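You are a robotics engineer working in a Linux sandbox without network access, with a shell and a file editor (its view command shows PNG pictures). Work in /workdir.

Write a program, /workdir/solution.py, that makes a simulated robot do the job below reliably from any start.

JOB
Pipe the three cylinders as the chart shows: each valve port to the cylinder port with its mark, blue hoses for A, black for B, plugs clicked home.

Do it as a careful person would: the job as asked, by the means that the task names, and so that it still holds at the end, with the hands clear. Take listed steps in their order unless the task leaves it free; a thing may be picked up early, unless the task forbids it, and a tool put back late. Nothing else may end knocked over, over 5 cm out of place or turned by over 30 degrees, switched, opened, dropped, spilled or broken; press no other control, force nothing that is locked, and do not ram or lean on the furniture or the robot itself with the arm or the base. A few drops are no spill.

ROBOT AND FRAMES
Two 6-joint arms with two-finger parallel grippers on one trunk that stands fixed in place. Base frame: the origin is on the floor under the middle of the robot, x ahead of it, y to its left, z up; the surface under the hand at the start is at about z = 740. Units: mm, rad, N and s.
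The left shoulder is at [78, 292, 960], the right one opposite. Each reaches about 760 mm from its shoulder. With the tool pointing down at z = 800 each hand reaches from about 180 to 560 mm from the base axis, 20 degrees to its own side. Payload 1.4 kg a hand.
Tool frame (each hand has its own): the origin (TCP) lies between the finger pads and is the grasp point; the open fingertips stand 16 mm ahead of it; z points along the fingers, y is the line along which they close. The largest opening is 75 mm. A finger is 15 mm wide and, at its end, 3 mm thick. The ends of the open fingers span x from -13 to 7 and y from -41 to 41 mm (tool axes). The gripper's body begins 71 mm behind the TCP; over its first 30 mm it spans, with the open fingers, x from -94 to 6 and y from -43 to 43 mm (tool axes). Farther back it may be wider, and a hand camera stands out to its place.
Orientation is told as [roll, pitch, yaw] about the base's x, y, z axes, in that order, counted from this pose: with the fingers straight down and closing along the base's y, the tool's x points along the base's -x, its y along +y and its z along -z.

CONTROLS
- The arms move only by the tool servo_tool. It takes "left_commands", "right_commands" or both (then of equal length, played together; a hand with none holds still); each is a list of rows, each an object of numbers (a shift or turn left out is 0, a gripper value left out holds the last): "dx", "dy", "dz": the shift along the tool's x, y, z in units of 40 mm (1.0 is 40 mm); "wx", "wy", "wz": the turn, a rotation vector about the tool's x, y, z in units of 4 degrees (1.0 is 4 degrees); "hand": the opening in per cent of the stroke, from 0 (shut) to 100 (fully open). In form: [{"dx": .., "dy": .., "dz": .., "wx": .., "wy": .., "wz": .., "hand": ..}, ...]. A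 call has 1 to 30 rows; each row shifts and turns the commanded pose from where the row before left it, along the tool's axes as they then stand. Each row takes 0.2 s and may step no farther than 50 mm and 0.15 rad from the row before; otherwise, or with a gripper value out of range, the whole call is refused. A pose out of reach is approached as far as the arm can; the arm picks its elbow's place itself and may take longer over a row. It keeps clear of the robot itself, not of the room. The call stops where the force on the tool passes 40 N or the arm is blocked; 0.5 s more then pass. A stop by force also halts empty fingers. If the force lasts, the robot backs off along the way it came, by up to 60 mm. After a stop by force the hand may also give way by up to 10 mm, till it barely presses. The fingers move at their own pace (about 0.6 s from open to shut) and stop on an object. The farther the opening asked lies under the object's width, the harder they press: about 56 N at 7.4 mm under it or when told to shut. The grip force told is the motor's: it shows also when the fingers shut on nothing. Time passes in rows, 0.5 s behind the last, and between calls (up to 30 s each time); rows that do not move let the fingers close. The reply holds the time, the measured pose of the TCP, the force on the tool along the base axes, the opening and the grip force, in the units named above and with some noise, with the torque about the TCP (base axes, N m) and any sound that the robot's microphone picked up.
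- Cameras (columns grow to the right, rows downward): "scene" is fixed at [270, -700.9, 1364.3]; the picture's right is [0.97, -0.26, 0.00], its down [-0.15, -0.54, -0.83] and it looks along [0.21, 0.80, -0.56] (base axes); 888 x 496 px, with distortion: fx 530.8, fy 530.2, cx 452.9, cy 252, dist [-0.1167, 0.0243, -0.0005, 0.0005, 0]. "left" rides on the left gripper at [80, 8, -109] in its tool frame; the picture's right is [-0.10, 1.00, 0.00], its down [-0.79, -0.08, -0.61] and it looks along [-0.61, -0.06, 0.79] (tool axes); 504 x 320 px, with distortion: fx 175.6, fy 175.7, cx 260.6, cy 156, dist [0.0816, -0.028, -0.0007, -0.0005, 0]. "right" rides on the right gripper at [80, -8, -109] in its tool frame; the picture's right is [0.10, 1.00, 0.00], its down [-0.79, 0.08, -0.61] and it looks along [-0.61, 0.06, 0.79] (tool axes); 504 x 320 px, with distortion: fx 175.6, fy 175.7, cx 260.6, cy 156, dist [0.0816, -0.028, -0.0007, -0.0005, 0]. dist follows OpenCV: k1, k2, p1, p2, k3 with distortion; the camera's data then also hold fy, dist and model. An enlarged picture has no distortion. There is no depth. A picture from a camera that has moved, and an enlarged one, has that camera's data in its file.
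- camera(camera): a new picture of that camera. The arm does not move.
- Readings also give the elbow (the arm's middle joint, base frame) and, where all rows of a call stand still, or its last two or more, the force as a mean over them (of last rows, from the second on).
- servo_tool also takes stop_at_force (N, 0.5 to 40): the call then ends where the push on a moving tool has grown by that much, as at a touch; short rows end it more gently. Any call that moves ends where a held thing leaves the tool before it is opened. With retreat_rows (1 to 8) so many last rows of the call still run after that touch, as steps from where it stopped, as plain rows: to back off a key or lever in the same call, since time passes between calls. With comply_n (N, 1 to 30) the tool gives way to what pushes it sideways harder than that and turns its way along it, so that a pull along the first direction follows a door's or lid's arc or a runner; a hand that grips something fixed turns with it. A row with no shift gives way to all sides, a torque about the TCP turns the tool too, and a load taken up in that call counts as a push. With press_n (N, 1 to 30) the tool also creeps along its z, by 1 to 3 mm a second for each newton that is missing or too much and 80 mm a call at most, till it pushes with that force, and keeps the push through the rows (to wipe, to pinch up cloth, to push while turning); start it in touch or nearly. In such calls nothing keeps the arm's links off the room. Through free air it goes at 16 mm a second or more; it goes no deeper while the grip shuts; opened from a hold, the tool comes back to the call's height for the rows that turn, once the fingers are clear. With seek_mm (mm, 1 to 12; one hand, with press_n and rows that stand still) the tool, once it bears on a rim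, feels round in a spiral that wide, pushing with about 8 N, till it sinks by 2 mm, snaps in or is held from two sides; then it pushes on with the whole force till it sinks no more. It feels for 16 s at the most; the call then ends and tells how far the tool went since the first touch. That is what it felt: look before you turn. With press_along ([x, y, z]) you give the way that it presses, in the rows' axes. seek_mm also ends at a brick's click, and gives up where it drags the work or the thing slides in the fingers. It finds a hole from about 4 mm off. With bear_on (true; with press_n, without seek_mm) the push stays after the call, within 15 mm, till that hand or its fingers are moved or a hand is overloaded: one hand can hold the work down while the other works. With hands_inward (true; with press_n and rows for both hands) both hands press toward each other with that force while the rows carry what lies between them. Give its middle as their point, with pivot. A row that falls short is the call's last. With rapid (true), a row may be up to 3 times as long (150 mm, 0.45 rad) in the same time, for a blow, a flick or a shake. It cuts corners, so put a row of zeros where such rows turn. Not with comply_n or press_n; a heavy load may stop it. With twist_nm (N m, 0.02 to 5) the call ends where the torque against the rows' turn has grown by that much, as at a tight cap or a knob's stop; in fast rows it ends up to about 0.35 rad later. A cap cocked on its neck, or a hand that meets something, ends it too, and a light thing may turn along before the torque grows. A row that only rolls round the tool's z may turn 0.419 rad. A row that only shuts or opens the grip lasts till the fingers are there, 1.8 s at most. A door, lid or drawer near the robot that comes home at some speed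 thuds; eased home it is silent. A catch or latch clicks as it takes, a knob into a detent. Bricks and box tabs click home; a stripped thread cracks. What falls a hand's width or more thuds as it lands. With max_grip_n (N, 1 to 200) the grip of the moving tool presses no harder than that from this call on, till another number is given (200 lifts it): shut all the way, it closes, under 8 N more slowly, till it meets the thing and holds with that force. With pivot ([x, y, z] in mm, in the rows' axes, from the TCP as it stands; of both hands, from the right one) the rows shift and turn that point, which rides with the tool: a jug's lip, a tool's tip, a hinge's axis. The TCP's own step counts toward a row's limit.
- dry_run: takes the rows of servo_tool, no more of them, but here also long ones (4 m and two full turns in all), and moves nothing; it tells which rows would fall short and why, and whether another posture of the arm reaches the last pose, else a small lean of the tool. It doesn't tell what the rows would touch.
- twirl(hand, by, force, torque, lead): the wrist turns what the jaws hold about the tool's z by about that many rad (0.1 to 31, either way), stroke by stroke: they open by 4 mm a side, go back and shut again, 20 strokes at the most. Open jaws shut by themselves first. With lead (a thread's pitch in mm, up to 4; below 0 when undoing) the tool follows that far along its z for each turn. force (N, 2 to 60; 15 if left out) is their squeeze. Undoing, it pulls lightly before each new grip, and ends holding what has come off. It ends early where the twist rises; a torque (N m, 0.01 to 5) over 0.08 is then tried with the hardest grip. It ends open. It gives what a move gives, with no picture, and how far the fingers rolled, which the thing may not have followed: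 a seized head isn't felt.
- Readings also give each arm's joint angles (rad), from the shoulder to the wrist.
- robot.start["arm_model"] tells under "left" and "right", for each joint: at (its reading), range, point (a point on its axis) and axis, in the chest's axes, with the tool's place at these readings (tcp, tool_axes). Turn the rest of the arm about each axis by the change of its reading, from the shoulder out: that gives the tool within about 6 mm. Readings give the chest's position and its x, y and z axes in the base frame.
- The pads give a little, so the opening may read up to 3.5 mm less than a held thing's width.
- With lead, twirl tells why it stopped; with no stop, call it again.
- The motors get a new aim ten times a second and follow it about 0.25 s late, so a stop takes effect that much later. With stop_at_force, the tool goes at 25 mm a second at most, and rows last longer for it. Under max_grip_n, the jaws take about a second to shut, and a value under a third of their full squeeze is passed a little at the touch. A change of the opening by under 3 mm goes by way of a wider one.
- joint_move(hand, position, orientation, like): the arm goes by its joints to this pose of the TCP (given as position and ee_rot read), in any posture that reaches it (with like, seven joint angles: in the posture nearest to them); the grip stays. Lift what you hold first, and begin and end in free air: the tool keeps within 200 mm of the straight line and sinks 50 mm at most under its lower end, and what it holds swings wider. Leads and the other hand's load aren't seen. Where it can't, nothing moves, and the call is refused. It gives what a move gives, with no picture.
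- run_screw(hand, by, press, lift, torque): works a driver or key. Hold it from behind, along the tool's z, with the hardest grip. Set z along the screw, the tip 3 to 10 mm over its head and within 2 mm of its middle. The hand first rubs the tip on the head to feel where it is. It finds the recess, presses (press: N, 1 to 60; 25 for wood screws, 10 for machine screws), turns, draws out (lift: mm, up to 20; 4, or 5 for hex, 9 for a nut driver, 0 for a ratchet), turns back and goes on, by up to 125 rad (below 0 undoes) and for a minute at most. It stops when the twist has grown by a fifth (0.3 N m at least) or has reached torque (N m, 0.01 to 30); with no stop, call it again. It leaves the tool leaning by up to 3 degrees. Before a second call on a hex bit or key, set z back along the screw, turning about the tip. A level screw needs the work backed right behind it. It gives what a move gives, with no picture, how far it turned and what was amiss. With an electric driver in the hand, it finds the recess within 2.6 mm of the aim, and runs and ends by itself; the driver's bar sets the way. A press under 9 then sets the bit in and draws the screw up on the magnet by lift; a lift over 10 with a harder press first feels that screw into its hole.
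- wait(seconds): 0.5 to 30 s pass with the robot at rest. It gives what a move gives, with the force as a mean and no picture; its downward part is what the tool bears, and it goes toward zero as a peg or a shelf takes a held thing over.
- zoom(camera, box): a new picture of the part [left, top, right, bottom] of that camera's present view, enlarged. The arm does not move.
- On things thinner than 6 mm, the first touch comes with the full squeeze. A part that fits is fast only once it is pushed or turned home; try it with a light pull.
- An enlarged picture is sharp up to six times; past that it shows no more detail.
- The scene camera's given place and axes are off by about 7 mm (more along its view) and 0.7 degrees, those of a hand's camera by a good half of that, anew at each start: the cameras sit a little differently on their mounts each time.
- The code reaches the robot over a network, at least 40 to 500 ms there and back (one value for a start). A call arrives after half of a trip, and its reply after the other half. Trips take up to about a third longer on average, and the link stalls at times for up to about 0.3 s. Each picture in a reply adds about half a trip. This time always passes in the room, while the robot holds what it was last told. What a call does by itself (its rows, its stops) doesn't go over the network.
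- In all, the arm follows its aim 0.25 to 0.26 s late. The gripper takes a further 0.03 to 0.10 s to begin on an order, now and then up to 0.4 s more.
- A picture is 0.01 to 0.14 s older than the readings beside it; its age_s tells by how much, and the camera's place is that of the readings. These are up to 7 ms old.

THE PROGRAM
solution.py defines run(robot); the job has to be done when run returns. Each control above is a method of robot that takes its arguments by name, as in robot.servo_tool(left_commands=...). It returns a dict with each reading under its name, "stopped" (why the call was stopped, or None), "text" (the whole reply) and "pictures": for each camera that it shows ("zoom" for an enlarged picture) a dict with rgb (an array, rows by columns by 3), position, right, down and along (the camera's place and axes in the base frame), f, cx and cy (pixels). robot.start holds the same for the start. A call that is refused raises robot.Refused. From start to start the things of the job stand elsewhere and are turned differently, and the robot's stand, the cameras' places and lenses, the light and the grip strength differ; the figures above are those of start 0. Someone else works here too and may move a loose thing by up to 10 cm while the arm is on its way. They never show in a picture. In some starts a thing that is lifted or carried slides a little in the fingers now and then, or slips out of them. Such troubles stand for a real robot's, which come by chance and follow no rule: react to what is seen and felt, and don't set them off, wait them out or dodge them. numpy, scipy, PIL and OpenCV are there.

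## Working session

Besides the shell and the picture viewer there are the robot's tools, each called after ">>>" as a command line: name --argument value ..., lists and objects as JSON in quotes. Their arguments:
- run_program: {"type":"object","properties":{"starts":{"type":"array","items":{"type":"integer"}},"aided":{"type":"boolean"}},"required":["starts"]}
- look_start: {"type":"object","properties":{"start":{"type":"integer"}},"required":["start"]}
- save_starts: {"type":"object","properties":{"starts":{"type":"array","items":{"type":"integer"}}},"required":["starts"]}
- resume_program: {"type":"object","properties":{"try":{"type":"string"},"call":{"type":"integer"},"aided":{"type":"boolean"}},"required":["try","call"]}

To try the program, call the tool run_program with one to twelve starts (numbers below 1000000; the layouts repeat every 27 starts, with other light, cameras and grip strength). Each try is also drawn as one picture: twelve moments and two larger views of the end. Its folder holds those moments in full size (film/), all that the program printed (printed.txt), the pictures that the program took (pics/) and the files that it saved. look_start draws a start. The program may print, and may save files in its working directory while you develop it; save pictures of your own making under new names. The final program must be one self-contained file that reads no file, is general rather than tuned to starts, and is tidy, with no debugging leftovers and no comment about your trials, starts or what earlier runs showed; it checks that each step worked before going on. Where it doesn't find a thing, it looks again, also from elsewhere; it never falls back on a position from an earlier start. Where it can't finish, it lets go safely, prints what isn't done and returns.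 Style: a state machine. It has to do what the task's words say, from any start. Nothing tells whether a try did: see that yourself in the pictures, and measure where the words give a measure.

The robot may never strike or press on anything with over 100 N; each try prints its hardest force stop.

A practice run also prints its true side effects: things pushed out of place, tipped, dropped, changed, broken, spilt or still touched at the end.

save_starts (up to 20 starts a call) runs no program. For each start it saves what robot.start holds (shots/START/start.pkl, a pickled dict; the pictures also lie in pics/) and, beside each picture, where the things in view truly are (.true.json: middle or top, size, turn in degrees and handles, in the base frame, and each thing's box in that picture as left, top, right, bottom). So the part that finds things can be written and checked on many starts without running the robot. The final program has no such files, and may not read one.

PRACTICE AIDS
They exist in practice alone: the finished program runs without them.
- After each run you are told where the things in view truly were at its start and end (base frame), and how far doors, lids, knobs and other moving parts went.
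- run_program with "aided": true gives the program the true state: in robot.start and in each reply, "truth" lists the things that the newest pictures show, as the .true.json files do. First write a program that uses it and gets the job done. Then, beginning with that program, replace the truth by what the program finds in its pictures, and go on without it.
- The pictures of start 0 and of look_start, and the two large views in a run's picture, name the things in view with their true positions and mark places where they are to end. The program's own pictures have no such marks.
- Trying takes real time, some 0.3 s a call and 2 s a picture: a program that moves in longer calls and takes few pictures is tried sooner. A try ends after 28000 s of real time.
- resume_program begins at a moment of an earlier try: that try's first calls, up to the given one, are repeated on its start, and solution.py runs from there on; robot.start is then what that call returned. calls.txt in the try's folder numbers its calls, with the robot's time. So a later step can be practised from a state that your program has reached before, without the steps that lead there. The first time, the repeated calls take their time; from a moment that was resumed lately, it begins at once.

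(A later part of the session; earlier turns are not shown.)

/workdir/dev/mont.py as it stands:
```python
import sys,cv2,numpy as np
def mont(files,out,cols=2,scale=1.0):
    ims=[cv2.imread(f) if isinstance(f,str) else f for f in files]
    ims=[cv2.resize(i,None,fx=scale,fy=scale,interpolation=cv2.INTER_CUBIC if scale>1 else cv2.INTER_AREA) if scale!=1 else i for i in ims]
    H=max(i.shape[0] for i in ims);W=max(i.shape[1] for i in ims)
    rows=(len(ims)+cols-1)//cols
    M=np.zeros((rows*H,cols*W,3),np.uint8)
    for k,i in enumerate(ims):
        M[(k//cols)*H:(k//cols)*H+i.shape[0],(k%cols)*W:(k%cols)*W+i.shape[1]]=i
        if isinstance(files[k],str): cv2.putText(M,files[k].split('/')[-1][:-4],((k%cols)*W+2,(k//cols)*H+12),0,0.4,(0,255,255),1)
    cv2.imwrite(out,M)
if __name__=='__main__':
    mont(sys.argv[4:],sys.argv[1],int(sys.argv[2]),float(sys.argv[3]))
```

View /workdir/v/a.png

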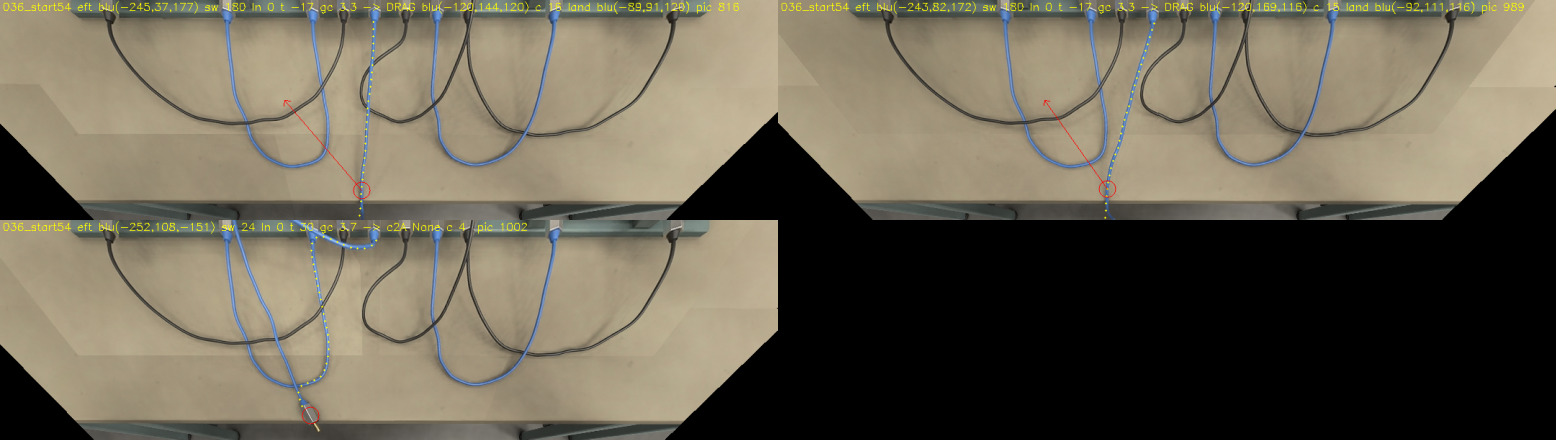

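```bash
cd /workdir/dev; cat src/e_table.py src/e_zplug.py
```

```text
# ---------------------------------------------------------------- the table: plugs and hoses

PLUG_HEIGHT = 8.0
HEX_END = 13.0
STEM_TIP = 27.0
BOOT_END = 22.0
HOSE_LENGTH = 413.0
TRACE_STEP = 5.0
NO_LINK = 40.0
UNLINKED = 10.0
SURE_LINK = 8.0


@dataclass(eq=False)
class Plug:
    """A loose plug: where the middle of its hexagon is, the way its stem points and how far it dips."""
    colour: str
    place: np.ndarray
    heading: float
    score: float = 0.0
    height: float = PLUG_HEIGHT
    dip: float = 0.0
    SPAN = 10.0

    def pose(self):
        return frame([*self.place, self.height], rotation(Z * self.heading) @ rotation(Y * self.dip))

    def point(self, along):
        return self.place + along * np.array([np.cos(self.heading), np.sin(self.heading)])

    def distances(self, places):
        """How far the places are from the plug's axis, between its boot and its stem."""
        local = (places - self.place) @ rotation(Z * self.heading)[:2, :2]
        return np.hypot(local[:, 0] - np.clip(local[:, 0], -BOOT_END, STEM_TIP - 6), local[:, 1])


class Piece(Plug):
    """A short piece of hose, to be taken like a plug."""
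    SPAN = 2.0


def patch(along, across):
    return np.array([(x, y) for x in along for y in across], float)


def ramp(values, low, high):
    return np.clip((values - low) / (high - low), 0, 1)


class TableMap:
    """The table from above, a millimetre a pixel, sorted by colour into layers.
    Where several pictures show a spot, the first one counts."""

    PARTS = (('hose', 2.0, patch((-20, -18, -16, -14.5), (-3.5, 0, 3.5))),
             ('hose', 1.0, patch((-31, -28, -25), (-1, 1))),
             ('steel', 2.0, patch((-10, -5, 0, 5, 10), (-6, -3, 0, 3, 6))),
             ('brass', 1.5, patch((17, 20, 23), (-1.8, 0, 1.8))),
             ('table', 0.6, patch((20, 24, 28), (-7, 7))),
             ('table', 0.5, patch((-8, 0, 8), (-13, 13))),
             ('table', 0.5, patch((-30, -26), (-7, 7))),
             ('table', 0.5, patch((32, 35), (-2, 2))))

    def __init__(self, views, low, high):
        self.low, self.eye = np.array(low, float), views[0][1][:3, 3]
        xs, ys = np.meshgrid(np.arange(low[0], high[0]), np.arange(low[1], high[1]), indexing='ij')
        points = np.dstack([xs, ys, np.full(xs.shape, PLUG_HEIGHT)])
        bare = (xs < -3) | (np.abs(ys) > 445)
        colour, self.known = np.ones(points.shape, np.float32), np.zeros(xs.shape, bool)
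        for picture, camera in views:
            local = carried(inverse(camera), points)
            pixels = picture.pixels(local).astype(np.float32)
            shown = picture.shows(pixels, 1) & bare & (local[..., 2] > 20)
            if shown.any():
                tile = cv2.remap(picture.rgb, pixels, None, cv2.INTER_LINEAR) + 8
                fresh = shown & ~self.known
                colour[fresh] = tile[fresh] / np.median(tile[shown], axis=0)
                self.known |= shown
        self.front = self.front_edge(np.log(colour))
        self.known &= xs > self.front + 2
        colour[~self.known] = 1.0
        small = np.clip(100 * colour[::2, ::2], 1, 255).astype(np.uint8)
        ground = cv2.resize(cv2.medianBlur(small, 31), xs.shape[::-1]).astype(np.float32) / 100
        self.known &= np.abs(np.log(ground)).max(2) < 0.7
        red, green, blue = cv2.split(np.log(colour / ground))
        light, cold = (red + green) / 2, blue - red
        hose = ramp(cold, 0.45, 0.85)
        thing = np.maximum(ramp(np.abs(light), 0.15, 0.4), ramp(np.abs(cold), 0.07, 0.17))
        self.layers = {'blue': hose, 'black': ramp(-light, 0.5, 0.9) * (1 - hose), 'table': 1 - thing,
                       'steel': thing * (1 - hose) * ramp(cold, -0.2, -0.05) * (1 - 0.6 * ramp(-light, 1.0, 1.4)),
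                       'brass': np.maximum(ramp(-cold, 0.03, 0.18), 0.35 * thing * (1 - ramp(cold, 0.0, 0.12)))}
        for name in self.layers:
            self.layers[name][~self.known] = 0.7 if name == 'table' else 0.15

    def front_edge(self, colour):
        """The x at which the table ends towards the robot, or the map does."""
        alike = self.known & (np.abs(colour[..., 1]) < 0.4) & (np.abs(colour[..., 0] - colour[..., 2]) < 0.12)
        bare_rows = alike.sum(1) > 0.2 * self.known.sum(1)
        beyond = np.flatnonzero(np.convolve(bare_rows, np.ones(12))[:int(max(-200 - self.low[0], 0))] == 0)
        return self.low[0] + beyond.max(initial=0)

    def sample(self, layer, places, outside=0.0):
        layer = self.layers[layer] if isinstance(layer, str) else layer
        index = np.moveaxis(places - self.low, -1, 0)
        return map_coordinates(layer, index, order=1, cval=outside)

    def plug_scores(self, colour, poses):
        """How much the map looks like a plug at each (x, y, heading), from 0 to 1."""
        along = np.c_[np.cos(poses[:, 2]), np.sin(poses[:, 2])][:, None]
        across = along[..., ::-1] * [-1, 1]
        total = 0.0
        for layer, weight, points in self.PARTS:
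            places = poses[:, None, :2] + along * points[:, :1] + across * points[:, 1:]
            share = self.sample(colour if layer == 'hose' else layer, places).mean(1)
            floor = 0.3 if layer == 'table' else 0.05
            total = total + weight * np.log(floor + (1 - floor) * share)
        return np.exp(total / sum(part[1] for part in self.PARTS))

    def plugs(self, colour, random):
        """All that looks like a plug of this colour, the likeliest first."""
        boots = np.argwhere(cv2.blur(self.layers[colour], (7, 7))[::2, ::2] > 0.62) * 2 + self.low
        if not len(boots):
            return []
        headings = np.tile(np.arange(36) * np.pi / 18, len(boots))
        ways = np.c_[np.cos(headings), np.sin(headings)]
        poses = np.c_[np.repeat(boots, 36, axis=0) + 17 * ways, headings]
        brass = cv2.blur(self.layers['brass'], (5, 5))
        poses = poses[self.sample(brass, poses[:, :2] + 20 * ways) > 0.08]
        scores, found = self.plug_scores(colour, poses), []
        while len(poses) and scores.max() > 0.25 and len(found) < 14:
            best = poses[scores.argmax()]
            for size in (2.0, 1.5, 1.0, 0.7):
                trials = best + random.normal(size=(150, 3)) * size * [1, 1, 0.05]
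                best = trials[np.argsort(-self.plug_scores(colour, trials))[:10]].mean(0)
            apart = np.linalg.norm(poses[:, :2] - poses[scores.argmax(), :2], axis=1) > 11
            poses, scores = poses[apart], scores[apart]
            found.append(Plug(colour, best[:2], wrapped(best[2]), self.plug_scores(colour, best[None])[0]))
        return [plug for plug in found if plug.place[0] < -8]

    def centred(self, piece):
        """A piece of hose, shifted sideways to where its hose shows."""
        shifts, across = np.arange(-30, 31), np.array([-np.sin(piece.heading), np.cos(piece.heading)])
        places = np.array([piece.point(along) for along in range(-9, 10, 3)]) + shifts[:, None, None] * across
        shares = np.convolve(self.sample(piece.colour, places).mean(1), np.ones(5) / 5, 'same')
        return replace(piece, place=piece.place + shifts[(shares - np.abs(shifts) / 120).argmax()] * across)

    def spot(self, point):
        """Where a point above the table shows on the map."""
        return (self.eye + (point - self.eye) * (self.eye[2] - PLUG_HEIGHT) / (self.eye[2] - point[2]))[:2]

    def outlet(self, end):
        """Where the hose leaves a loose plug, or the plug in a port, and the way it runs from there."""
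        if isinstance(end, Plug):
            return np.r_[end.point(-BOOT_END), end.heading + np.pi]
        return np.r_[self.spot(carried(home_pose(end), -X * BOOT_END)), np.pi]

    def gaps(self, colour, taken):
        """For each spot, what it costs to suppose that a hose of this colour passes there, if others take these routes."""
        own = ramp(cv2.GaussianBlur(self.layers[colour], (0, 0), 1.0), 0.05, 0.5)
        cv2.polylines(own, [np.int32(route - self.low)[:, ::-1].copy() for route in taken], False, 0.3, 9)
        likelihood = np.maximum(own, 0.25 * np.maximum(1 - self.layers['table'], ~self.known))
        likelihood[:int(self.front + 3 - self.low[0])] = 0.85
        return -1.5 * np.log(0.01 + likelihood)


class Trace:
    """Every way that a hose may take on the map from one of its ends, in even steps. Each state is a
    place and a heading, with its cost over the best one of its step and the state that it came from."""

    TURNS = np.array([0, 0.06, -0.06, 0.14, -0.14, 0.26, -0.26, 0.45, -0.45])

    def __init__(self, table, colour, end, taken=()):
        self.table, self.end, self.gaps = table, end, table.gaps(colour, taken)
        bend = 1.5 * np.log(1 + (self.TURNS / 0.17) ** 2) + (self.TURNS / 0.4) ** 4
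        states = table.outlet(end) + grid((-2, 0, 2), (-2, 0, 2), (-0.3, 0, 0.3))
        costs, earlier = np.zeros(len(states)), 0
        steps = [(states, costs, costs, np.full(len(states), -1))]
        for length in np.arange(TRACE_STEP, HOSE_LENGTH + 90, TRACE_STEP):
            parents = np.repeat(np.arange(len(states)), len(self.TURNS))
            headings = (states[:, 2:] + self.TURNS).ravel()
            ways = TRACE_STEP * np.c_[np.cos(headings), np.sin(headings)]
            places = states[parents, :2] + ways
            costs = (costs[:, None] + bend).ravel() + sum(
                table.sample(self.gaps, np.maximum(places - back * ways, table.low), outside=2.0) for back in (0, 0.5)) / 2
            order = np.argsort(costs)
            cells = np.round(np.c_[places / 2, wrapped(headings) / 0.12])[order] @ [1e6, 1e3, 1]
            kept = order[np.sort(np.unique(cells, return_index=True)[1])[:900]]
            kept = kept[costs[kept] < costs.min() + NO_LINK]
            parents, earlier = parents[kept] + earlier, earlier + len(states)
            states, costs = np.c_[places, headings][kept], costs[kept] - costs.min()
            steps.append((states, costs, np.full(len(kept), length), parents))
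        self.states, self.costs, self.lengths, self.parents = map(np.concatenate, zip(*steps))

    def route(self, index):
        indices = [index]
        while self.parents[indices[-1]] >= 0:
            indices.append(self.parents[indices[-1]])
        return self.states[indices[::-1], :2]

    def to(self, other):
        """How badly the map agrees with a hose to that other end, and its route."""
        loose = isinstance(self.end, Plug) and isinstance(other, Plug)
        expected, leeway = (HOSE_LENGTH, 8) if loose else (HOSE_LENGTH + 10, 18)
        miss = self.states - self.table.outlet(other)
        total = self.costs + (miss[:, :2] ** 2).sum(1) / 32 + 2 * wrapped(miss[:, 2] + np.pi) ** 2
        total = total + np.hypot(1, (self.lengths - expected) / leeway) ** 2 / 2
        too_far = np.linalg.norm(miss[0, :2]) > expected + 2 * leeway
        return min(total.min(), NO_LINK) + NO_LINK * too_far, self.route(total.argmin())

    def onward(self):
        """The likeliest route, as far as the hose shows on the table."""
        route = self.route((self.costs + np.abs(self.lengths - HOSE_LENGTH + 40)).argmin())
        faint = np.convolve(self.table.sample(self.gaps, route, outside=2.0) > 0.9, np.ones(9), 'valid') == 9
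        return route[:next((k for k in np.flatnonzero(faint) if k > 12), len(route))]


@dataclass(eq=False)
class Hose:
    """A hose's ends (a loose plug, a port, or None if it is not found), its route on the map, and
    by what margin the ends belong together."""
    ends: tuple
    route: np.ndarray
    margin: float = 0.0

    def reversed(self):
        return Hose(self.ends[::-1], self.route[::-1], self.margin)

    def is_loose(self):
        return not any(end in PORTS for end in self.ends)

    def holds(self, thing):
        """Whether this plug, or piece of hose, is part of the hose."""
        return (any(likeness(thing, end) > 0.95 for end in self.ends)
                or (self.route == thing.place).all(1).any())


def home_pose(port):
    """The pose of a plug that is home in the port."""
    return frame(PORTS[port] - X * HEX_END)


def pairings(indices, single):
    """Every way to pair the indices off that leaves at most so many single."""
    if len(indices) < 2:
        return [[]] if len(indices) <= single else []
    first, rest = indices[0], indices[1:]
    return (pairings(rest, single - 1) if single else []) + [
        [(first, other)] + pairs for other in rest for pairs in pairings([k for k in rest if k != other], single)]


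def best_pairs(costs, unseen):
    """The likeliest pairing of the ends in sight, each pair with how much worse the best one without it is."""
    options = sorted((sum(costs[pair] - UNLINKED for pair in pairs), pairs)
                     for pairs in pairings(list(range(len(costs))), unseen))
    least, best = options[0]
    return [(*pair, next((cost - least for cost, pairs in options if pair not in pairs), NO_LINK)) for pair in best]


def likeness(one, other):
    """From 0 to 1: how nearly two ends lie alike."""
    if isinstance(one, Plug) and isinstance(other, Plug):
        apart = np.hypot(np.linalg.norm(one.place - other.place), 25 * wrapped(one.heading - other.heading))
        return (one.colour == other.colour) / (1 + (apart / 40) ** 2)
    return float(one == other)


def find_hoses(tables, colour, ends, unseen, earlier, loops):
    """Joins the ends of one colour into hoses, by the maps and by which ends belonged together earlier."""
    traces = [[Trace(table, colour, end) for end in ends] for table in tables]
    costs, routes = np.full((len(ends), len(ends)), np.inf), {}
    for row in traces:
        for i, j in combinations(range(len(ends)), 2):
            (there, route), (back, return_route) = row[i].to(ends[j]), row[j].to(ends[i])
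            if (there + back) / 2 < costs[i, j]:
                costs[i, j], routes[i, j] = (there + back) / 2, route if there < back else return_route[::-1]
    fitted = np.array([not isinstance(end, Plug) for end in ends], bool)
    for hose in earlier:
        first, second = (np.array([likeness(old, end) for end in ends]) for old in hose.ends)
        others = fitted & (first + second == 0)
        known = np.outer(first, second) - np.outer(others, np.maximum(first, second) ** 2)
        costs = costs - (known + known.T) * min(hose.margin, 15)
    hoses = [Hose((ends[i], ends[j]), routes[i, j], margin) for i, j, margin in best_pairs(costs, unseen)
             if margin > SURE_LINK or isinstance(ends[i], Plug) and isinstance(ends[j], Plug)]
    taken = loops + [hose.route for hose in hoses]
    return hoses + [Hose((end, None), Trace(tables[0], colour, end, taken).onward()) for end in ends
                    if not any(end in hose.ends for hose in hoses)]


def find_loops(table, plugged):
    """The routes of the hoses that have both plugs home."""
    return [Trace(table, colour_of(port), port).to(other_port(port))[1]
            for port in plugged if port[0] == 'valve' and other_port(port) in plugged]


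def remembered(hoses, earlier):
    """The hoses with both ends found, and those of the earlier ones that they say nothing about."""
    whole = [hose for hose in hoses if hose.ends[1] is not None]
    return whole + [old for old in earlier if all(
        likeness(end, other) < 0.7 for end in old.ends for hose in whole for other in hose.ends)]


def stands_apart(plug, others):
    """Whether the plug does not mostly lie within one of the others."""
    spine = np.array([plug.point(along) for along in np.linspace(-BOOT_END, HEX_END, 8)])
    return all((other.distances(spine) < 10.5).mean() < 0.5 for other in others)


# ---------------------------------------------------------------- a plug from close by

HEX_CORNER = 8.66
BEVEL = 0.45
BOOT_RADII = (5.9, 3.55)
STEM_RADIUS = 3.0
PLUG_AGREEMENT = 0.37
GOOD_AGREEMENT = 0.44
PLUG_PROFILE = ((-BOOT_END - 0.01, -BOOT_END, -HEX_END, 0.01 - HEX_END, HEX_END, HEX_END + 0.01, STEM_TIP, STEM_TIP + 0.01),
                (2.5, BOOT_RADII[1], BOOT_RADII[0], 7.4, 7.4, STEM_RADIUS, STEM_RADIUS, 0))


def radial(angle):
    return np.cos(angle) * Z + np.sin(angle) * Y


def plug_edges(colour, roll, eye):
    """The edges of a plug, its hexagon rolled so far, that show from this point of its frame."""
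    edges, channel, none = Edges(0.12), NOT_BLUE if colour == 'blue' else LIGHT, np.zeros(3)
    for angle in roll + np.arange(6) * np.pi / 3:
        first, second = HEX_CORNER * radial(angle), HEX_CORNER * radial(angle + np.pi / 3)
        face, neighbour = radial(angle + np.pi / 6), radial(angle - np.pi / 6)
        facing, rear, front = face @ eye > 7.5, -HEX_END * X, HEX_END * X
        if facing:
            edges.line(rear + BEVEL * X + first, rear + BEVEL * X + second, -face, none, LIGHT, 7)
            edges.line(front + first, front + second, face, none, ANY_CHANGE, 7, 0.8)
        else:
            edges.line(rear + first, rear + second, face, none, ANY_CHANGE, 5, 0.6)
        if facing or neighbour @ eye > 7.5:
            edges.line(rear + first, front + first, unit(np.cross(X, eye)), none, ANY_CHANGE, 6, 0.4)
    edges.circle(-HEX_END * X, Z, Y, BOOT_RADII[0], channel, 28)
    edges.circle(-BOOT_END * X, Z, Y, BOOT_RADII[1], ANY_CHANGE, 14, weight=0.6)
    edges.circle(STEM_TIP * X, Z, Y, STEM_RADIUS, ANY_CHANGE, 10, weight=0.5)
    taper, bearing = (BOOT_RADII[0] - BOOT_RADII[1]) / (BOOT_END - HEX_END), np.arctan2(eye[1], eye[2])
    grazing = np.arccos(np.clip((BOOT_RADII[0] + taper * (eye[0] + HEX_END)) / np.hypot(*eye[1:]), -1, 1))
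    for side in (1, -1):
        out = radial(bearing + side * grazing)
        edges.line(BOOT_RADII[0] * out - HEX_END * X, BOOT_RADII[1] * out - BOOT_END * X, out, none, channel, 7)
        out = STEM_RADIUS * radial(bearing + side * np.pi / 2)
        edges.line(out + HEX_END * X, out + STEM_TIP * X, out, none, ANY_CHANGE, 6, 0.6)
    points = edges.rows[:, None, :3]
    rays = points + unit(eye - points) * np.arange(0.5, 40)[:, None]
    covered = np.linalg.norm(rays[..., 1:], axis=-1) < np.interp(rays[..., 0], *PLUG_PROFILE) - 0.15
    return edges.only(~covered.any(1))


class Grain:
    """Where a picture has edges, faint or strong, and which way they run: a complex number of
    twice the edge's angle for each pixel."""

    def __init__(self, picture):
        self.picture, self.blurs = picture, {}
        lifted = cv2.GaussianBlur(16 * np.sqrt(picture.rgb + 4), (0, 0), 0.9)
        squares = ((np.gradient(lifted, axis=1) + 1j * np.gradient(lifted, axis=0)) ** 2).mean(2)
        squares = squares / (cv2.GaussianBlur(np.abs(squares), (0, 0), 3) + 0.5 * np.abs(squares) + 1)
        self.field = np.dstack([squares.real, squares.imag]).astype(np.float32)

    def scores(self, edges, seen, centre, twists, blur):
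        """The mean agreement with the edges, blurred by so many mm, for each twist of the pose."""
        rows, _, normals, scale = edges.in_view(self.picture, seen)
        if not len(rows):
            return np.zeros(len(twists))
        sigma = round(max(blur * np.median(scale), 0.5), 1)
        if sigma not in self.blurs:
            self.blurs[sigma] = cv2.GaussianBlur(self.field, (0, 0), sigma)
        turns = Rotation.from_rotvec(twists[:, 3:]).as_matrix()
        points = (rows[:, :3] - centre) @ turns.transpose(0, 2, 1) + centre + twists[:, None, :3]
        pixels = self.picture.pixels(carried(seen, points)).astype(np.float32)
        doubled = np.c_[normals[:, 0] ** 2 - normals[:, 1] ** 2, 2 * normals[:, 0] * normals[:, 1]]
        return (cv2.remap(self.blurs[sigma], pixels, None, cv2.INTER_LINEAR) * doubled).sum(2) @ rows[:, 13] / edges.rows[:, 13].sum()


def fit_plug(picture, camera, colour, expected, doubt, random):
    """A plug's pose near the expected one, and how well its edges agree with the picture.
    The doubt is that of a twist about the middle of the hexagon's rear face."""
    grain, expected, centre, starts, fits = Grain(picture), inverse(camera) @ expected, -HEX_END * X, [], []
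    for roll in np.arange(5) * np.pi / 15:
        edges = plug_edges(colour, roll, inverse(expected)[:3, 3])
        twists = random.multivariate_normal(np.zeros(6), doubt, 5000)
        for twist in twists[np.argsort(-grain.scores(edges, expected, centre, twists, 0.5))[:6]]:
            seen = expected @ twist_frame(twist, centre)
            for blur in (0.4, 0.3, 0.2):
                trials = random.multivariate_normal(np.zeros(6), blur ** 2 * sight_doubt(seen), 250)
                scores = grain.scores(edges, seen, centre, trials, blur)
                seen = seen @ twist_frame(trials[np.argsort(-scores)[:3]].mean(0), centre)
            starts.append((scores.max(), roll, seen))
    for _, roll, seen in sorted(starts, key=lambda start: -start[0])[:8]:
        edges = plug_edges(colour, roll, inverse(seen)[:3, 3])
        seen = edges.fit([picture], seen, centre, doubt + spread(0, [6, 0, 0]), (0.7, 0.5, 0.4, 0.3))[0]
        fits.append((camera @ seen, grain.scores(edges, seen, centre, np.zeros((1, 6)), 0.1)[0]))
    return max(fits, key=lambda fit: fit[1])


def examine(arm, plug, random, rounds):
    """The loose plug as a close-up shows it, or None if there is no plug. One that does not show
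    well where it was expected is sought higher up and more aslant, for so many rounds."""
    picture = close_up(arm, carried(plug.pose(), 2 * X), 6)
    camera, raised = arm.camera(picture.joints), replace(plug, height=PLUG_HEIGHT + 12, dip=0.15).pose()
    pose, agreement = fit_plug(picture, camera, plug.colour, plug.pose(), spread([3.5, 3.5, 1.5], [3, 6, 4]), random)
    for _ in range(rounds):
        if agreement < GOOD_AGREEMENT:
            rough = fit_plug(picture, camera, plug.colour, raised, spread(7, [3, 10, 6]), random)[0]
            fit = fit_plug(picture, camera, plug.colour, rough, 2 * sight_doubt(inverse(camera) @ rough), random)
            if fit[1] > GOOD_AGREEMENT:
                pose, agreement = fit
    if agreement < PLUG_AGREEMENT:
        return None
    place, eye, dip = pose[:3, 3], camera[:3, 3], -np.arcsin(pose[2, 0])
    height = max(place[2], PLUG_HEIGHT + HEX_END * max(abs(dip) - 0.03, 0))
    place = place + (eye - place) * (height - place[2]) / (eye[2] - place[2])
    return Plug(plug.colour, place[:2], np.arctan2(pose[1, 0], pose[0, 0]), plug.score, height, dip)


def protrusion(arm, port, random):
    """How far a close-up shows the port's plug to stand out of its home; infinite if it shows the bare rings."""
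    picture = close_up(arm, PORTS[port] - 10 * X, 5)
    camera, rings, home = arm.camera(picture.joints), add_rings(Edges(), port), home_pose(port)
    pose, agreement = fit_plug(picture, camera, colour_of(port), shifted(home, -3 * X), spread([4, 2, 2], [3, 2, 2]), random)
    if agreement > 0.3:
        miss, sight = (pose - home)[:3, 3], pose[:3, 3] - camera[:3, 3]
        return miss[2] * sight[0] / sight[2] - miss[0]
    seen = rings.search(picture, inverse(camera), PORTS[port], spread(2.5, 0.1), (1.5, 1, 0.7), random)
    _, _, count, share = rings.fit([picture], seen, PORTS[port], spread(1, 0.1), (1.5, 1.2))
    return np.inf if count * share > 0.7 * len(rings.rows) else 0.0


def sight_doubt(seen):
    """How a pose that looks nearly right may still be off: mostly along the line of sight."""
    sight = unit(inverse(seen)[:3, 3])
    return spread(1.2, [9, 6, 4]) + 60 * np.pad(np.outer(sight, sight), (0, 3))
```

```bash
cd /workdir/dev; for s in 55 53 35 61; do echo == $s; grep -B5 -A1 "did not get there" /workdir/runs/036_start$s/dev.txt | grep -v "   fit\|   loc\|links" | cut -c1-260; done; cat t57.py
```

```text
== 55
   ! 198 servo_tool stopped in row 4 (right hand): the arm was blocked; the commanded pose is n []
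   ! 199 servo_tool stopped in row 4 (right hand): the arm was blocked; the commanded pose is n []
   ! 200 servo_tool stopped in row 4 (right hand): the arm was blocked; the commanded pose is n []
   ! 203 servo_tool stopped in row 30 (right hand): the arm was blocked; the commanded pose is  []
   ! 204 servo_tool stopped in row 1 (right hand): the arm was blocked; the commanded pose is n []
hoist: the right arm did not get there: held back
recover call 204 pic 132
   ! 206 servo_tool None ["right hand out of reach, approached as far as the arm can: row 9 (row 9: the arm would meet the robot's body; short by 10.0 mm and 0.087 rad)"]
lay_down: the right arm did not get there: out of reach
recover call 206 pic 132
   ! 208 servo_tool None ["right hand out of reach, approached as far as the arm can: row 2 (row 2: the arm would meet the robot's body; short by 27.0 mm and 0.07 rad)"]
lay_down: the right arm did not get there: out of reach
recover call 208 pic 132
   ! 210 servo_tool None ["right hand out of reach, approached as far as the arm can: row 2 (row 2: the arm would meet the robot's body; short by 27.0 mm and 0.07 rad)"]
lay_down: the right arm did not get there: out of reach
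recover call 210 pic 132
== 53
pick call 683 pic 465
   steer 3 [ 0.2  1.2 -0.5]
   gap 15.6
align call 691 pic 467
align: the right arm did not get there: held back
recover call 696 pic 467
lay_down: the right arm did not get there: held back
recover call 699 pic 467
--
pick call 767 pic 525
   steer 1 [-1.1 -0.4 -0.4]
   ! 773 servo_tool stopped in row 1 (right hand): the held thing left the tool; the commanded  []
pick: the right arm did not get there: stopped in row 1 (right hand): the held thing left the tool; the commanded pose is now the measured one
recover call 773 pic 527
== 35
pick call 419 pic 363
   steer 2 [ 0.3 -0.4 -0. ]
   gap 15.7
hoist: the left arm did not get there: held back
recover call 429 pic 365
== 61
pick call 109 pic 75
   steer 2 [ 0.8 -0.6  0.7]
   ! 116 servo_tool stopped in row 1 (right hand): the held thing left the tool; the commanded  []
pick: the right arm did not get there: stopped in row 1 (right hand): the held thing left the tool; the commanded pose is now the measured one
recover call 116 pic 77
--
pick call 420 pic 285
   steer 3 [ 0.1 -0.7 -0.1]
   gap 15.8
lay_down: the right arm did not get there: held back
recover call 431 pic 287
lay_down: the right arm did not get there: held back
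recover call 433 pic 287
from fake import *
import sys
R=Run(sys.argv[1]);M=pickle.load(open(R.dir+'/moves.pkl','rb'))
for m in M:
    if m['side']==sys.argv[2] and int(sys.argv[3])<=m['call']<int(sys.argv[4]):
        a=R.arms[m['side']];f=lambda q:a.chain.forward(q)[0][:3,3]
        tw=twist_between(a.chain.forward(m['aims'][-1])[0],a.chain.forward(m['q'])[0])*[1,1,1,57,57,57]
        print(m['call'],m['by'],int(m['ok']),int(m['known']),len(m['aims']),f(m['q']).round(),'d',tw.round(),'q',np.degrees(m['q']).round(),'dq',np.degrees(m['q']-m['aims'][-1]).round(1))
```

```bash
cd /workdir/dev; python3 t57.py 036_start55 right 186 214 | cut -c1-200; echo;  python3 t57.py 036_start35 left 424 436 | cut -c1-200; echo; python3 t57.py 036_start53 right 688 704 | cut -c1-200; grep "PLAN" /workdir/runs/036_start55/dev.txt | sed -n 4,7p; python3 rv.py 036_start55:110:2 036_start35:350:2 036_start53:440:4
```

```text
186 move 1 1 16 [ 354. -488.  873.] d [-5.  8. -1.  1.  1.  1.] q [-25.   4. 130.  19. 118.  57.] dq [ 0.4 -1.1  1.   0.8 -1.  -0.7]
189 move 1 1 8 [ 353. -481.  801.] d [ 1. -4.  7. -0. -0. -0.] q [-24.  16. 136.   3. 118.  59.] dq [-0.6 -1.  -0.6  0.9 -0.1 -0.6]
190 move 1 1 5 [ 352. -481.  777.] d [ 2. -5.  7. -0. -1. -1.] q [-24.  20. 138.  -3. 118.  58.] dq [-0.6 -1.  -0.7  1.1  0.2  0.2]
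191 push 1 1 4 [ 352. -481.  776.] d [10. -8. 11. -1. -2. -0.] q [-24.  21. 138.  -4. 118.  58.] dq [-0.3 -1.3 -0.9 -0.4  0.4 -0.3]
192 move 1 1 5 [ 357. -482.  840.] d [ -3.  -1. -10.   0.   1.   0.] q [-24.   9. 133.  12. 118.  59.] dq [-0.4  1.5  0.9 -1.8 -0.  -0.6]
193 move 1 1 5 [ 351. -480.  868.] d [ -7.   2. -13.   1.   2.  -0.] q [-24.   5. 129.  21. 118.  59.] dq [-0.2  1.2  1.3 -0.6 -0.1 -0.1]
194 move 1 1 5 [ 330. -535.  917.] d [ 4.  5. -6.  2. -0.  0.] q [-31.  -2. 131.  15. 124.  48.] dq [ 0.3  1.2 -1.   1.8 -1.5  1.6]
195 move 1 1 5 [ 301. -599.  972.] d [ 5.  5. -9.  2. -0.  0.] q [-39.  -9. 134.  -0. 126.  31.] dq [ 0.6  1.2 -0.8  2.2 -0.9  2. ]
196 move 1 1 5 [ 280. -603. 1071.] d [ 3.  2. -6.  2.  0. -0.] q [-41. -24. 137. -11. 125.  17.] dq [ 0.6  0.8 -0.7  1.9  0.5  1.6]
197 move 0 0 4 [ 263. -606. 1151.] d [  4.   1. -16.   2.   1.  -0.] q [-44. -31. 138. -21. 119.   7.] dq [1.  0.9 0.7 1.2 1.3 0.8]
198 move 0 0 4 [ 246. -610. 1214.] d [  4.  -5. -25.   4.   2.  -0.] q [-51. -34. 136. -30. 109.   2.] dq [0.7 0.9 1.4 1.8 1.5 0.7]
199 move 0 0 4 [ 234. -618. 1279.] d [ -0.  -4. -17.   3.   1.  -1.] q [-58. -32. 132. -40.  97.   2.] dq [ 0.5 -0.5  1.   2.9  1.8 -0. ]
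200 move 0 0 4 [ 232. -619. 1295.] d [  1.  -5. -18.   3.   1.  -1.] q [-60. -31. 131. -44.  93.   2.] dq [ 0.5 -0.1  1.5  1.5  1.6 -0.1]
202 move 1 0 41 [ 231. -616. 1207.] d [-2. -2.  4.  1. -1. -0.] q [-61. -28. 151. -67.  93.   2.] dq [-0.2 -0.6 -1.1  2.1  0.6  0.8]
203 move 0 0 48 [ 262. -290. 1124.] d [ -19. -183.  193.    6.  -14.  -46.] q [-36. -46. 118.  65.  29. -62.] dq [-57.5 -28.4 -24.7  45.1 -13.1  -6. ]
204 ease 0 0 1 [ 260. -289. 1119.] d [-2.  1. -8.  0.  2.  0.] q [-35. -46. 118.  66.  30. -62.] dq [ 0.8 -0.   0.8  1.   1.2 -0.4]
206 move 0 0 26 [ 259. -343. 1044.] d [-19. 137. 215. -34. -13.  92.] q [-27. -66. 143.  37.  69.  -9.] dq [  1.8 -66.6  -1.5  22.3 -52.6 -80.1]
208 move 0 0 10 [ 261. -345. 1039.] d [-16.  -8. 206.  -1. -27.   2.] q [-25. -66. 144.  37.  72.  -8.] dq [-16.7 -38.  -23.2  35.5 -18.7  -6.1]
210 move 0 0 10 [ 263. -345. 1034.] d [-14.  -5. 201.  -1. -26.   3.] q [-24. -65. 144.  36.  73.  -7.] dq [-15.1 -37.6 -22.6  35.4 -17.9  -5.9]
212 move 1 1 14 [ 234.  -81. 1027.] d [-1. -2. -1. -0. -1.  1.] q [49. -5. 98. 73. 98. 56.] dq [ 0.3 -0.7  1.  -0.5  0.8 -0.7]

424 push 1 1 4 [383. 101. 758.] d [ 6. -4. 19. -1. -1. -0.] q [ 38.  45.  95.  50. 118. 105.] dq [ 0.  -2.3 -1.   2.   0.4  0.1]
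425 move 1 1 5 [385.  99. 823.] d [ -1.   2. -14.   0.   1.   0.] q [ 38.  38.  91.  61. 118. 105.] dq [-0.1  1.4  1.2 -1.9  0.1 -0. ]
426 move 1 1 4 [383. 102. 840.] d [ -4.   4. -15.   1.   1.   0.] q [ 38.  37.  89.  65. 118. 105.] dq [-0.2  1.7  1.  -0.9 -0.  -0.1]
427 move 1 1 5 [400. 142. 864.] d [ 12. -28. -10.  -6.  -3.   1.] q [ 34.  28.  97.  59. 124. 101.] dq [ 1.2  1.7 -1.4 -4.4 -3.4  2. ]
428 move 1 1 5 [425. 165. 882.] d [ 38. -86. -25. -18.  -8.  -1.] q [ 29.  19. 106.  44. 124.  95.] dq [  4.4   3.9  -2.  -13.8 -12.5   5.3]
429 ease 1 1 1 [430. 151. 881.] d [  4. -14.  -4.  -3.  -1.  -1.] q [ 29.  20. 106.  42. 122.  95.] dq [ 0.5  0.5  0.2 -2.8 -2.6  0.1]
430 move 1 1 5 [408. 156. 820.] d [-1.  3.  2.  0. -1. -1.] q [ 30.  32. 101.  50. 120.  98.] dq [ 0.1 -1.3  1.9 -1.5  0.9 -0.8]
431 move 1 1 4 [403. 156. 806.] d [-2.  2.  2.  0. -1. -1.] q [ 30.  36.  98.  53. 119. 100.] dq [ 0.3 -1.2  1.6 -1.1  0.8 -0.4]
432 move 1 1 7 [403. 156. 758.] d [ 4. -2. 10.  0. -1. -0.] q [ 29.  42. 100.  45. 119. 100.] dq [ 0.2 -1.1 -0.7  1.2  0.6  0.2]
433 ease 1 1 1 [403. 156. 758.] d [-2.  1. -2.  0.  0. -0.] q [ 29.  42. 100.  45. 119.  99.] dq [ 0.1  0.   0.5 -0.2  0.1  0.1]
435 move 1 1 9 [403. 156. 849.] d [ -5.   3. -13.   1.   2.  -0.] q [ 29.  33.  93.  62. 119.  99.] dq [ 0.   1.5  1.  -0.6  0.   0. ]

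688 move 1 1 5 [ 419. -428.  753.] d [ 3.  1. 10.  0.  0.  0.] q [-17.  32. 123.  -0.  99.  11.] dq [ 0.3 -1.4 -0.9  2.4 -0.   0.2]
689 push 1 1 4 [ 422. -428.  752.] d [11. -3. 14. -0. -2. -0.] q [-17.  32. 123.  -2.  98.  11.] dq [-0.1 -1.8 -0.9  0.4 -0.2  0.1]
690 move 1 1 5 [ 420. -428.  809.] d [-10.   4. -16.   1.   2.  -0.] q [-17.  23. 120.  11.  99.  11.] dq [-0.   1.6  1.3 -0.4 -0.5  0.2]
691 move 1 1 5 [ 419. -427.  838.] d [-12.   4. -18.   1.   3.  -0.] q [-17.  19. 118.  18.  99.  10.] dq [ 0.1  1.6  1.6 -0.3  0.   0.1]
692 move 1 1 4 [ 425. -387.  850.] d [-13.  -5. -19.  -0.   3.  -0.] q [-10.  17. 118.  21. 101.  12.] dq [-0.8  1.6  1.8 -0.6  0.3 -0.9]
693 move 1 1 4 [ 442. -323.  872.] d [ -8.  -6. -15.  -1.   2.  -0.] q [  0.  15. 114.  25. 102.  15.] dq [-0.5  1.4  1.2 -0.4  0.6 -0.6]
694 move 1 1 4 [ 447. -268.  884.] d [-12. -15.  -5.  -2.   2.  -1.] q [  9.  16. 109.  30. 104.  16.] dq [-1.1 -1.2  2.5  0.3  1.6 -1.2]
695 move 1 1 4 [ 449. -241.  890.] d [-23. -53. -17.  -9.   5.  -4.] q [ 15.  21. 101.  39. 110.  16.] dq [-3.2  0.2  3.2  4.   6.9 -1.8]
696 ease 1 1 1 [ 446. -249.  891.] d [-6. -8. -4. -2.  2. -1.] q [ 15.  21. 101.  40. 112.  16.] dq [-0.3  0.5  0.3  1.4  1.5 -0.1]
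697 move 1 1 5 [ 418. -308.  867.] d [-3.  1. -5. -0.  2. -1.] q [  6.  15. 116.  29. 109.  15.] dq [ 0.3  1.5 -1.   1.6  0.5  0.8]
698 move 1 1 5 [ 403. -345.  836.] d [16. 36. -5.  7. -2.  3.] q [ -6.  11. 129.  13.  97.  15.] dq [ 2.7  1.8 -1.2 -1.  -6.7  3.4]
699 ease 1 1 1 [ 405. -339.  837.] d [-2.  7. -4.  2.  0.  1.] q [ -6.  11. 129.  13.  95.  15.] dq [ 0.   0.1  0.6 -0.5 -2.4  0.2]
700 move 1 1 6 [ 406. -338.  804.] d [ 4.  1.  6.  1. -1.  0.] q [ -3.  17. 131.   6. 101.  15.] dq [-0.5 -0.8 -0.7  0.8 -1.7 -0.1]
701 move 1 1 7 [ 407. -338.  758.] d [ 7.  3.  7.  1. -1.  1.] q [ -3.  26. 133.  -6. 101.  15.] dq [-0.2 -1.2 -0.4  0.2 -1.5 -0.1]
702 ease 1 1 1 [ 407. -338.  758.] d [-5.  1. -4.  0.  1.  0.] q [ -3.  26. 133.  -6. 101.  15.] dq [-0.1  0.4  0.3  0.2 -0.4 -0. ]
PLAN 1s right bla(-158,-333,-70|0.86) sw 0 ln 0 t 30 gc 0.0 -> c3B None c 0  pic 103
PLAN 9s right blu(-111,-375,-84|0.89) sw 0 ln 0 t 30 gc 0.0 -> v3A None c 22 land blu(-180,-422,-90|0.00) pic 128
PLAN 5s left bla(-87,282,88|0.88) sw -12 ln -0 t 30 gc 1.3 -> v1B None c 20 land bla(-105,422,90|0.00) pic 141
PLAN 0s left bla(-100,415,87|0.89) sw 0 ln 0 t 30 gc 0.0 -> c1B None c 0  pic 166
```

View /workdir/v/a.png

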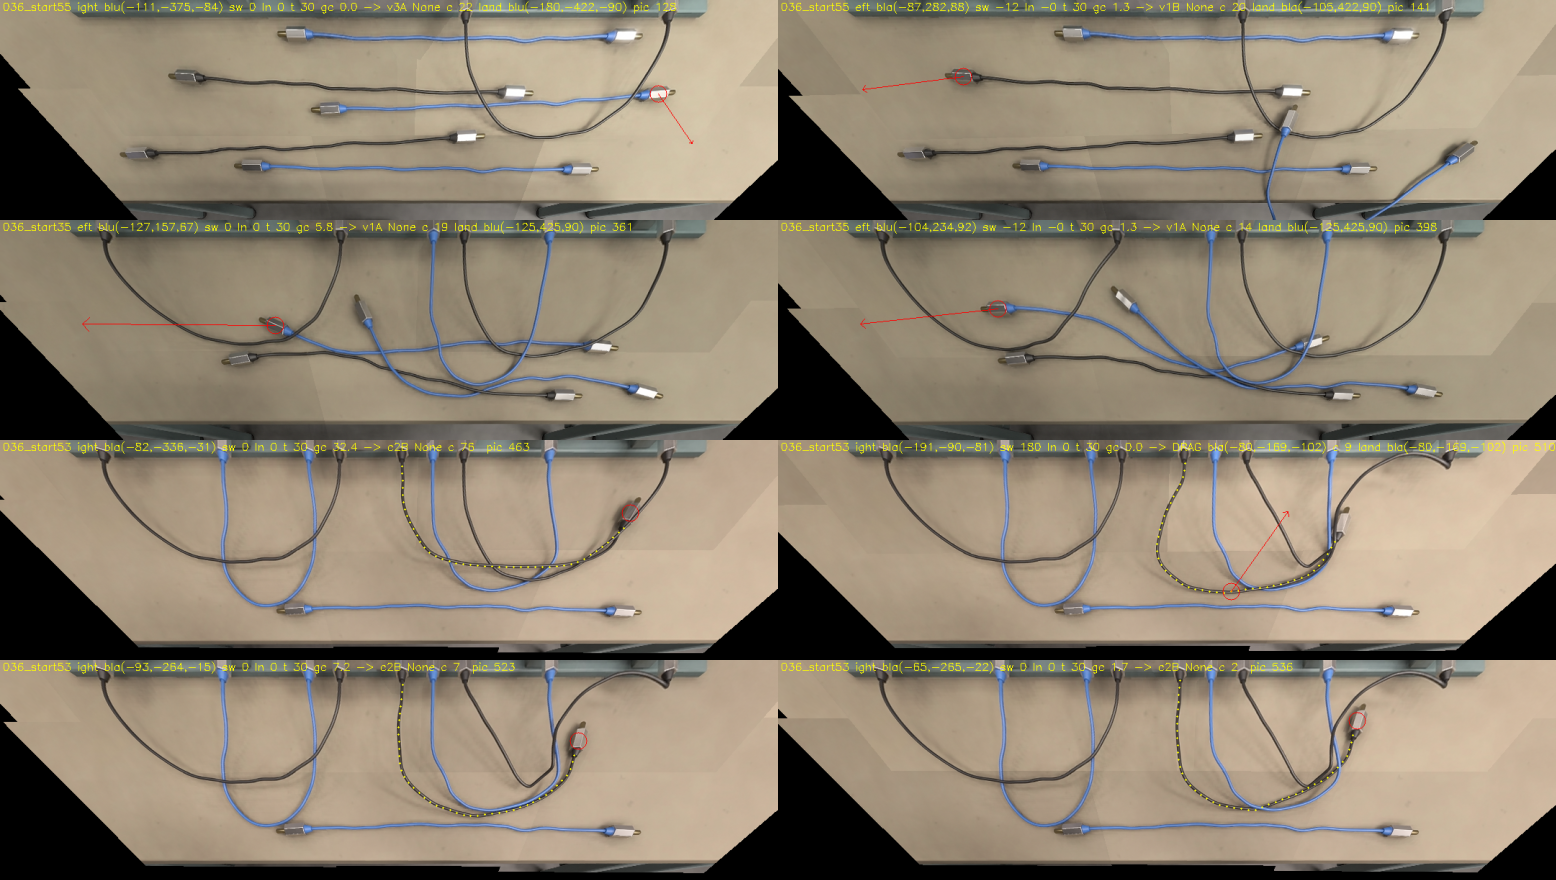

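```bash
cd /workdir/dev; cat ld.py; python3 ld.py 036 | cut -c1-160 | head -80
```

```text
import sys,glob,re
for d in sorted(glob.glob('/workdir/runs/%s*'%sys.argv[1])):
    out=[];cur=None;home=False
    for l in open(d+'/dev.txt'):
        if l.startswith('PLAN') and 'land' in l and 'DRAG' not in l:
            m=re.findall(r'\((-?\d+),(-?\d+),(-?\d+)',l);cur=(re.search(r'-> (\w+)',l).group(1),l.split()[2][0],m[0],m[-1]);home=False
        elif l.startswith('HOME') and cur: home=True
        elif l.startswith('   links') and cur and home:
            w=[x for x in l.split() if cur[0] in x];e=re.search(r'\((-?\d+),(-?\d+),(-?\d+)',w[0]) if w else None
            out.append('%s%s %s,%s>%s,%s=%s'%(cur[0],cur[1],*cur[2][:2],*cur[3][:2],','.join(e.groups()) if e else '?'));cur=None
    print(d.split('start')[-1],' | '.join(out))
35 v3Br -109,-181>-105,-460=-124,-450,-93 | v3Ar -71,-276>-130,-422=-124,-410,-76 | v1Bl -37,220>-105,422=-100,425,85 | v1Al -104,234>-125,425=-103,421,70 | v2A
36 v3Br -100,-167>-105,-460=-118,-444,-85 | v3Ar -57,-279>-160,-422=-184,-357,-85 | v1Al -107,271>-105,460=-113,364,124 | v1Bl -137,352>-105,422=-109,430,77 | v
37 v3Br -53,-127>-105,-460=-109,-451,-89 | v3Ar -87,-249>-160,-422=-157,-402,-82 | v1Al -128,188>-105,460=-110,451,86 | v1Bl -88,354>-130,422=-139,417,86 | v2Al
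38 v1Al -73,182>-105,460=-82,459,80 | v1Bl -94,307>-105,422=-85,417,70 | v3Br -35,-207>-105,-460=-103,-448,-91 | v3Ar -223,-292>-130,-422=-123,-413,-80 | v2Br -
39 v1Al -139,186>-105,460=-106,463,87 | v1Bl -40,286>-105,422=-163,204,-102 | v3Br -111,-168>-105,-460=-106,-456,-79 | v3Ar -73,-255>-160,-422=-140,-407,-75 | v
52 v3Br -44,-145>-105,-460=-107,-446,-83 | v1Al -71,190>-105,460=-115,409,80 | v1Bl -105,284>-105,422=-94,425,72 | v3Ar -131,-220>-130,-422=-113,-418,-74 | v2Br
53 v3Ar -93,-296>-105,-422=-112,-412,-92 | v3Br -103,-106>-105,-460=-95,-450,-82 | v1Al -103,469>-160,460=-193,434,122 | v1Bl -134,356>-105,422=-71,402,61 | v2B
54 v3Br -49,-211>-105,-460=-83,-443,-81 | v3Ar -101,-302>-130,-422=-116,-418,-74 | v1Al -144,179>-105,460=-174,438,120 | v1Bl -84,280>-105,422=-65,415,69 | v2Br
55 v3Br -63,-207>-160,-460=-175,-257,-26 | v1Bl -87,282>-105,422=-100,415,87 | v3Ar -215,-269>-105,-422=-90,-397,-58 | v1Al -136,77>-125,425=-104,393,73 | v2Br 
61 v3Br -40,-233>-105,-460=-124,-395,-89 | v3Ar -91,-307>-105,-422=-163,-368,-82 | v1Al -130,130>-105,460=-119,447,90 | v1Bl -95,-124>-105,422=-96,425,67 | v2Al
```

```bash
cd /workdir/dev; cat fake.py | head -70; ls /workdir/runs | tr '\n' ' ' | cut -c1-2000
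```

```text
import sys,pickle;sys.path.insert(0,'/workdir/dev')
from lib import *
np.set_printoptions(precision=2,suppress=True,linewidth=170)
class Fake:
    class Refused(Exception): pass
    def __init__(s,start): s.start=start;s.next=None
    def camera(s,camera): return s.next or s.start
    def zoom(s,camera,box): return s.next
def start(n): return pickle.load(open(f'/workdir/shots/{n}/start.pkl','rb'))
def draw(pic,edges,seen,s=2,flip=True):
    im=cv2.resize(pic.rgb[:,:,::-1].astype(np.uint8),None,fx=s,fy=s,interpolation=cv2.INTER_CUBIC)
    rows,px,n,sc=edges.in_view(pic,seen)
    for (a,b),k in zip(px,rows[:,12]): cv2.circle(im,(int((a+.5)*s),int((b+.5)*s)),1,[(0,0,255),(0,255,0),(255,255,0),(255,0,255)][int(k)],-1)
    return cv2.rotate(im,cv2.ROTATE_180) if flip else im
import glob,os
class Run:
    def __init__(s,name):
        s.dir=sorted(glob.glob(f'/workdir/runs/{name}'))[0];s.files=sorted(glob.glob(s.dir+'/rec/*.pkl'))
        s.rb=Fake(s.get(0)['start']);s.arms={h:Arm(s.rb,h) for h in('left','right')}
    def get(s,i): return pickle.load(open(s.files[i],'rb'))
    def kind(s,k): return [i for i,f in enumerate(s.files) if f.endswith('_'+k+'.pkl')]
    def pic(s,i,values=True):
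        r=s.get(i);a=s.arms[r['side']];d=dict(r['data']);d['rgb']=cv2.imdecode(d['rgb'],1)
        a.opening,a.angles=r['opening'],r['angles']
        if values and len(r['values'])==22: a.calibration.values,a.calibration.covariance=r['values'],r['cov']
        a.correction=r.get('corr',np.eye(4))
        s.rb.next=dict(pictures={a.side:d,'zoom':d});p=Picture(a,r['box']);p.arm=a;p.no=i;p.truth=r['truth'];p.by=r['by'];a.joints=p.joints;return p
from mont import mont
def mapimg(M,plugs=(),s=1.3,rgb=None):
    L=M.layers;im=np.dstack([L['blue']+L['steel']*.6+L['table']*.25,L['brass']+L['steel']*.6+L['table']*.25,L['black']+L['brass']+L['steel']*.6+L['table']*.25]) if rgb is None else rgb
    im=np.ascontiguousarray(cv2.resize((np.clip(im,0,1)*255).astype(np.uint8)[::-1,::-1],None,fx=s,fy=s));H,W=M.known.shape
    M.f=f=lambda p:(int((W-.5-(p[1]-M.low[1]))*s),int((H-.5-(p[0]-M.low[0]))*s))
    for p in plugs: cv2.arrowedLine(im,f(p.point(-22)),f(p.point(27)),(0,255,0),1);cv2.putText(im,'%.2f'%p.score,f(p.place+[-22,0]),0,.45,(255,255,255) if p.colour=='black' else (255,255,0),1)
    return im
def up(p): return cv2.rotate(p.rgb[:,:,::-1].astype(np.uint8),cv2.ROTATE_180)
def label(im,t): im=np.ascontiguousarray(im);cv2.putText(im,str(t),(3,14),0,.5,(0,255,255),1);return im
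def survey_at(R,first):
    ids=[i for i in R.kind('pic') if i>=first][:7];ps=[R.pic(i) for i in ids];a=ps[0].arm
    l=R.get([i for i in R.kind('loc') if i>first][0]);a.calibration.values,a.correction=l['values'],l['corr']
    views=[(p,a.camera(p.joints)) for p in ps[::-1]];M=TableMap(views,(-330,-560),(20,560));M.views=views;M.plugged=R.get(first)['plugged'];M.truth=ps[0].truth;return M
def surveys(R): return [i for i in R.kind('pic') if (r:=R.get(i))['by']=='survey' and r['box'] is None]
def rgbmap(M):
    H,W=M.known.shape;xs,ys=np.meshgrid(np.arange(H)+M.low[0],np.arange(W)+M.low[1],indexing='ij');pts=np.dstack([xs,ys,np.full(xs.shape,8.)]);col=np.zeros(pts.shape,np.float32)
    for p,cam in M.views[::-1]:
        px=p.pixels(carried(inverse(cam),pts)).astype(np.float32);sh=p.shows(px,1);col[sh]=cv2.remap(p.rgb,px,None,cv2.INTER_LINEAR)[sh]
    return (col[...,::-1]/255)**.8
002_start1 004_start0 005_start0 006_start0 007_start0 008_start0 009_start0 010_start0 011_start0 012_start0 013_start0 014_start0 015_start4 016_start1 016_start13 016_start2 016_start22 017_start0 017_start1 018_start0 018_start1 018_start4 019_start0 020_start0 020_start1 020_start2 020_start4 021_start1 022_start3 023_start0 023_start1 023_start2 023_start4 023_start5 023_start9 024_start5 024_start9 025_start10 025_start11 025_start3 025_start6 025_start7 025_start8 026_start10 026_start11 026_start12 026_start3 026_start7 026_start8 027_start10 027_start11 027_start12 027_start14 027_start15 027_start3 027_start7 027_start8 028_start10 028_start11 029_start11 030_start11 031_start11 031_start12 031_start14 031_start8 032_start11 032_start12 032_start14 032_start8 033_start16 033_start17 033_start18 033_start19 033_start20 033_start21 033_start23 033_start24 034_start25 034_start26 034_start27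 034_start28 034_start29 034_start30 034_start31 034_start32 034_start33 034_start34 035_start28 036_start35 036_start36 036_start37 036_start38 036_start39 036_start52 036_start53 036_start54 036_start55 036_start61 
```

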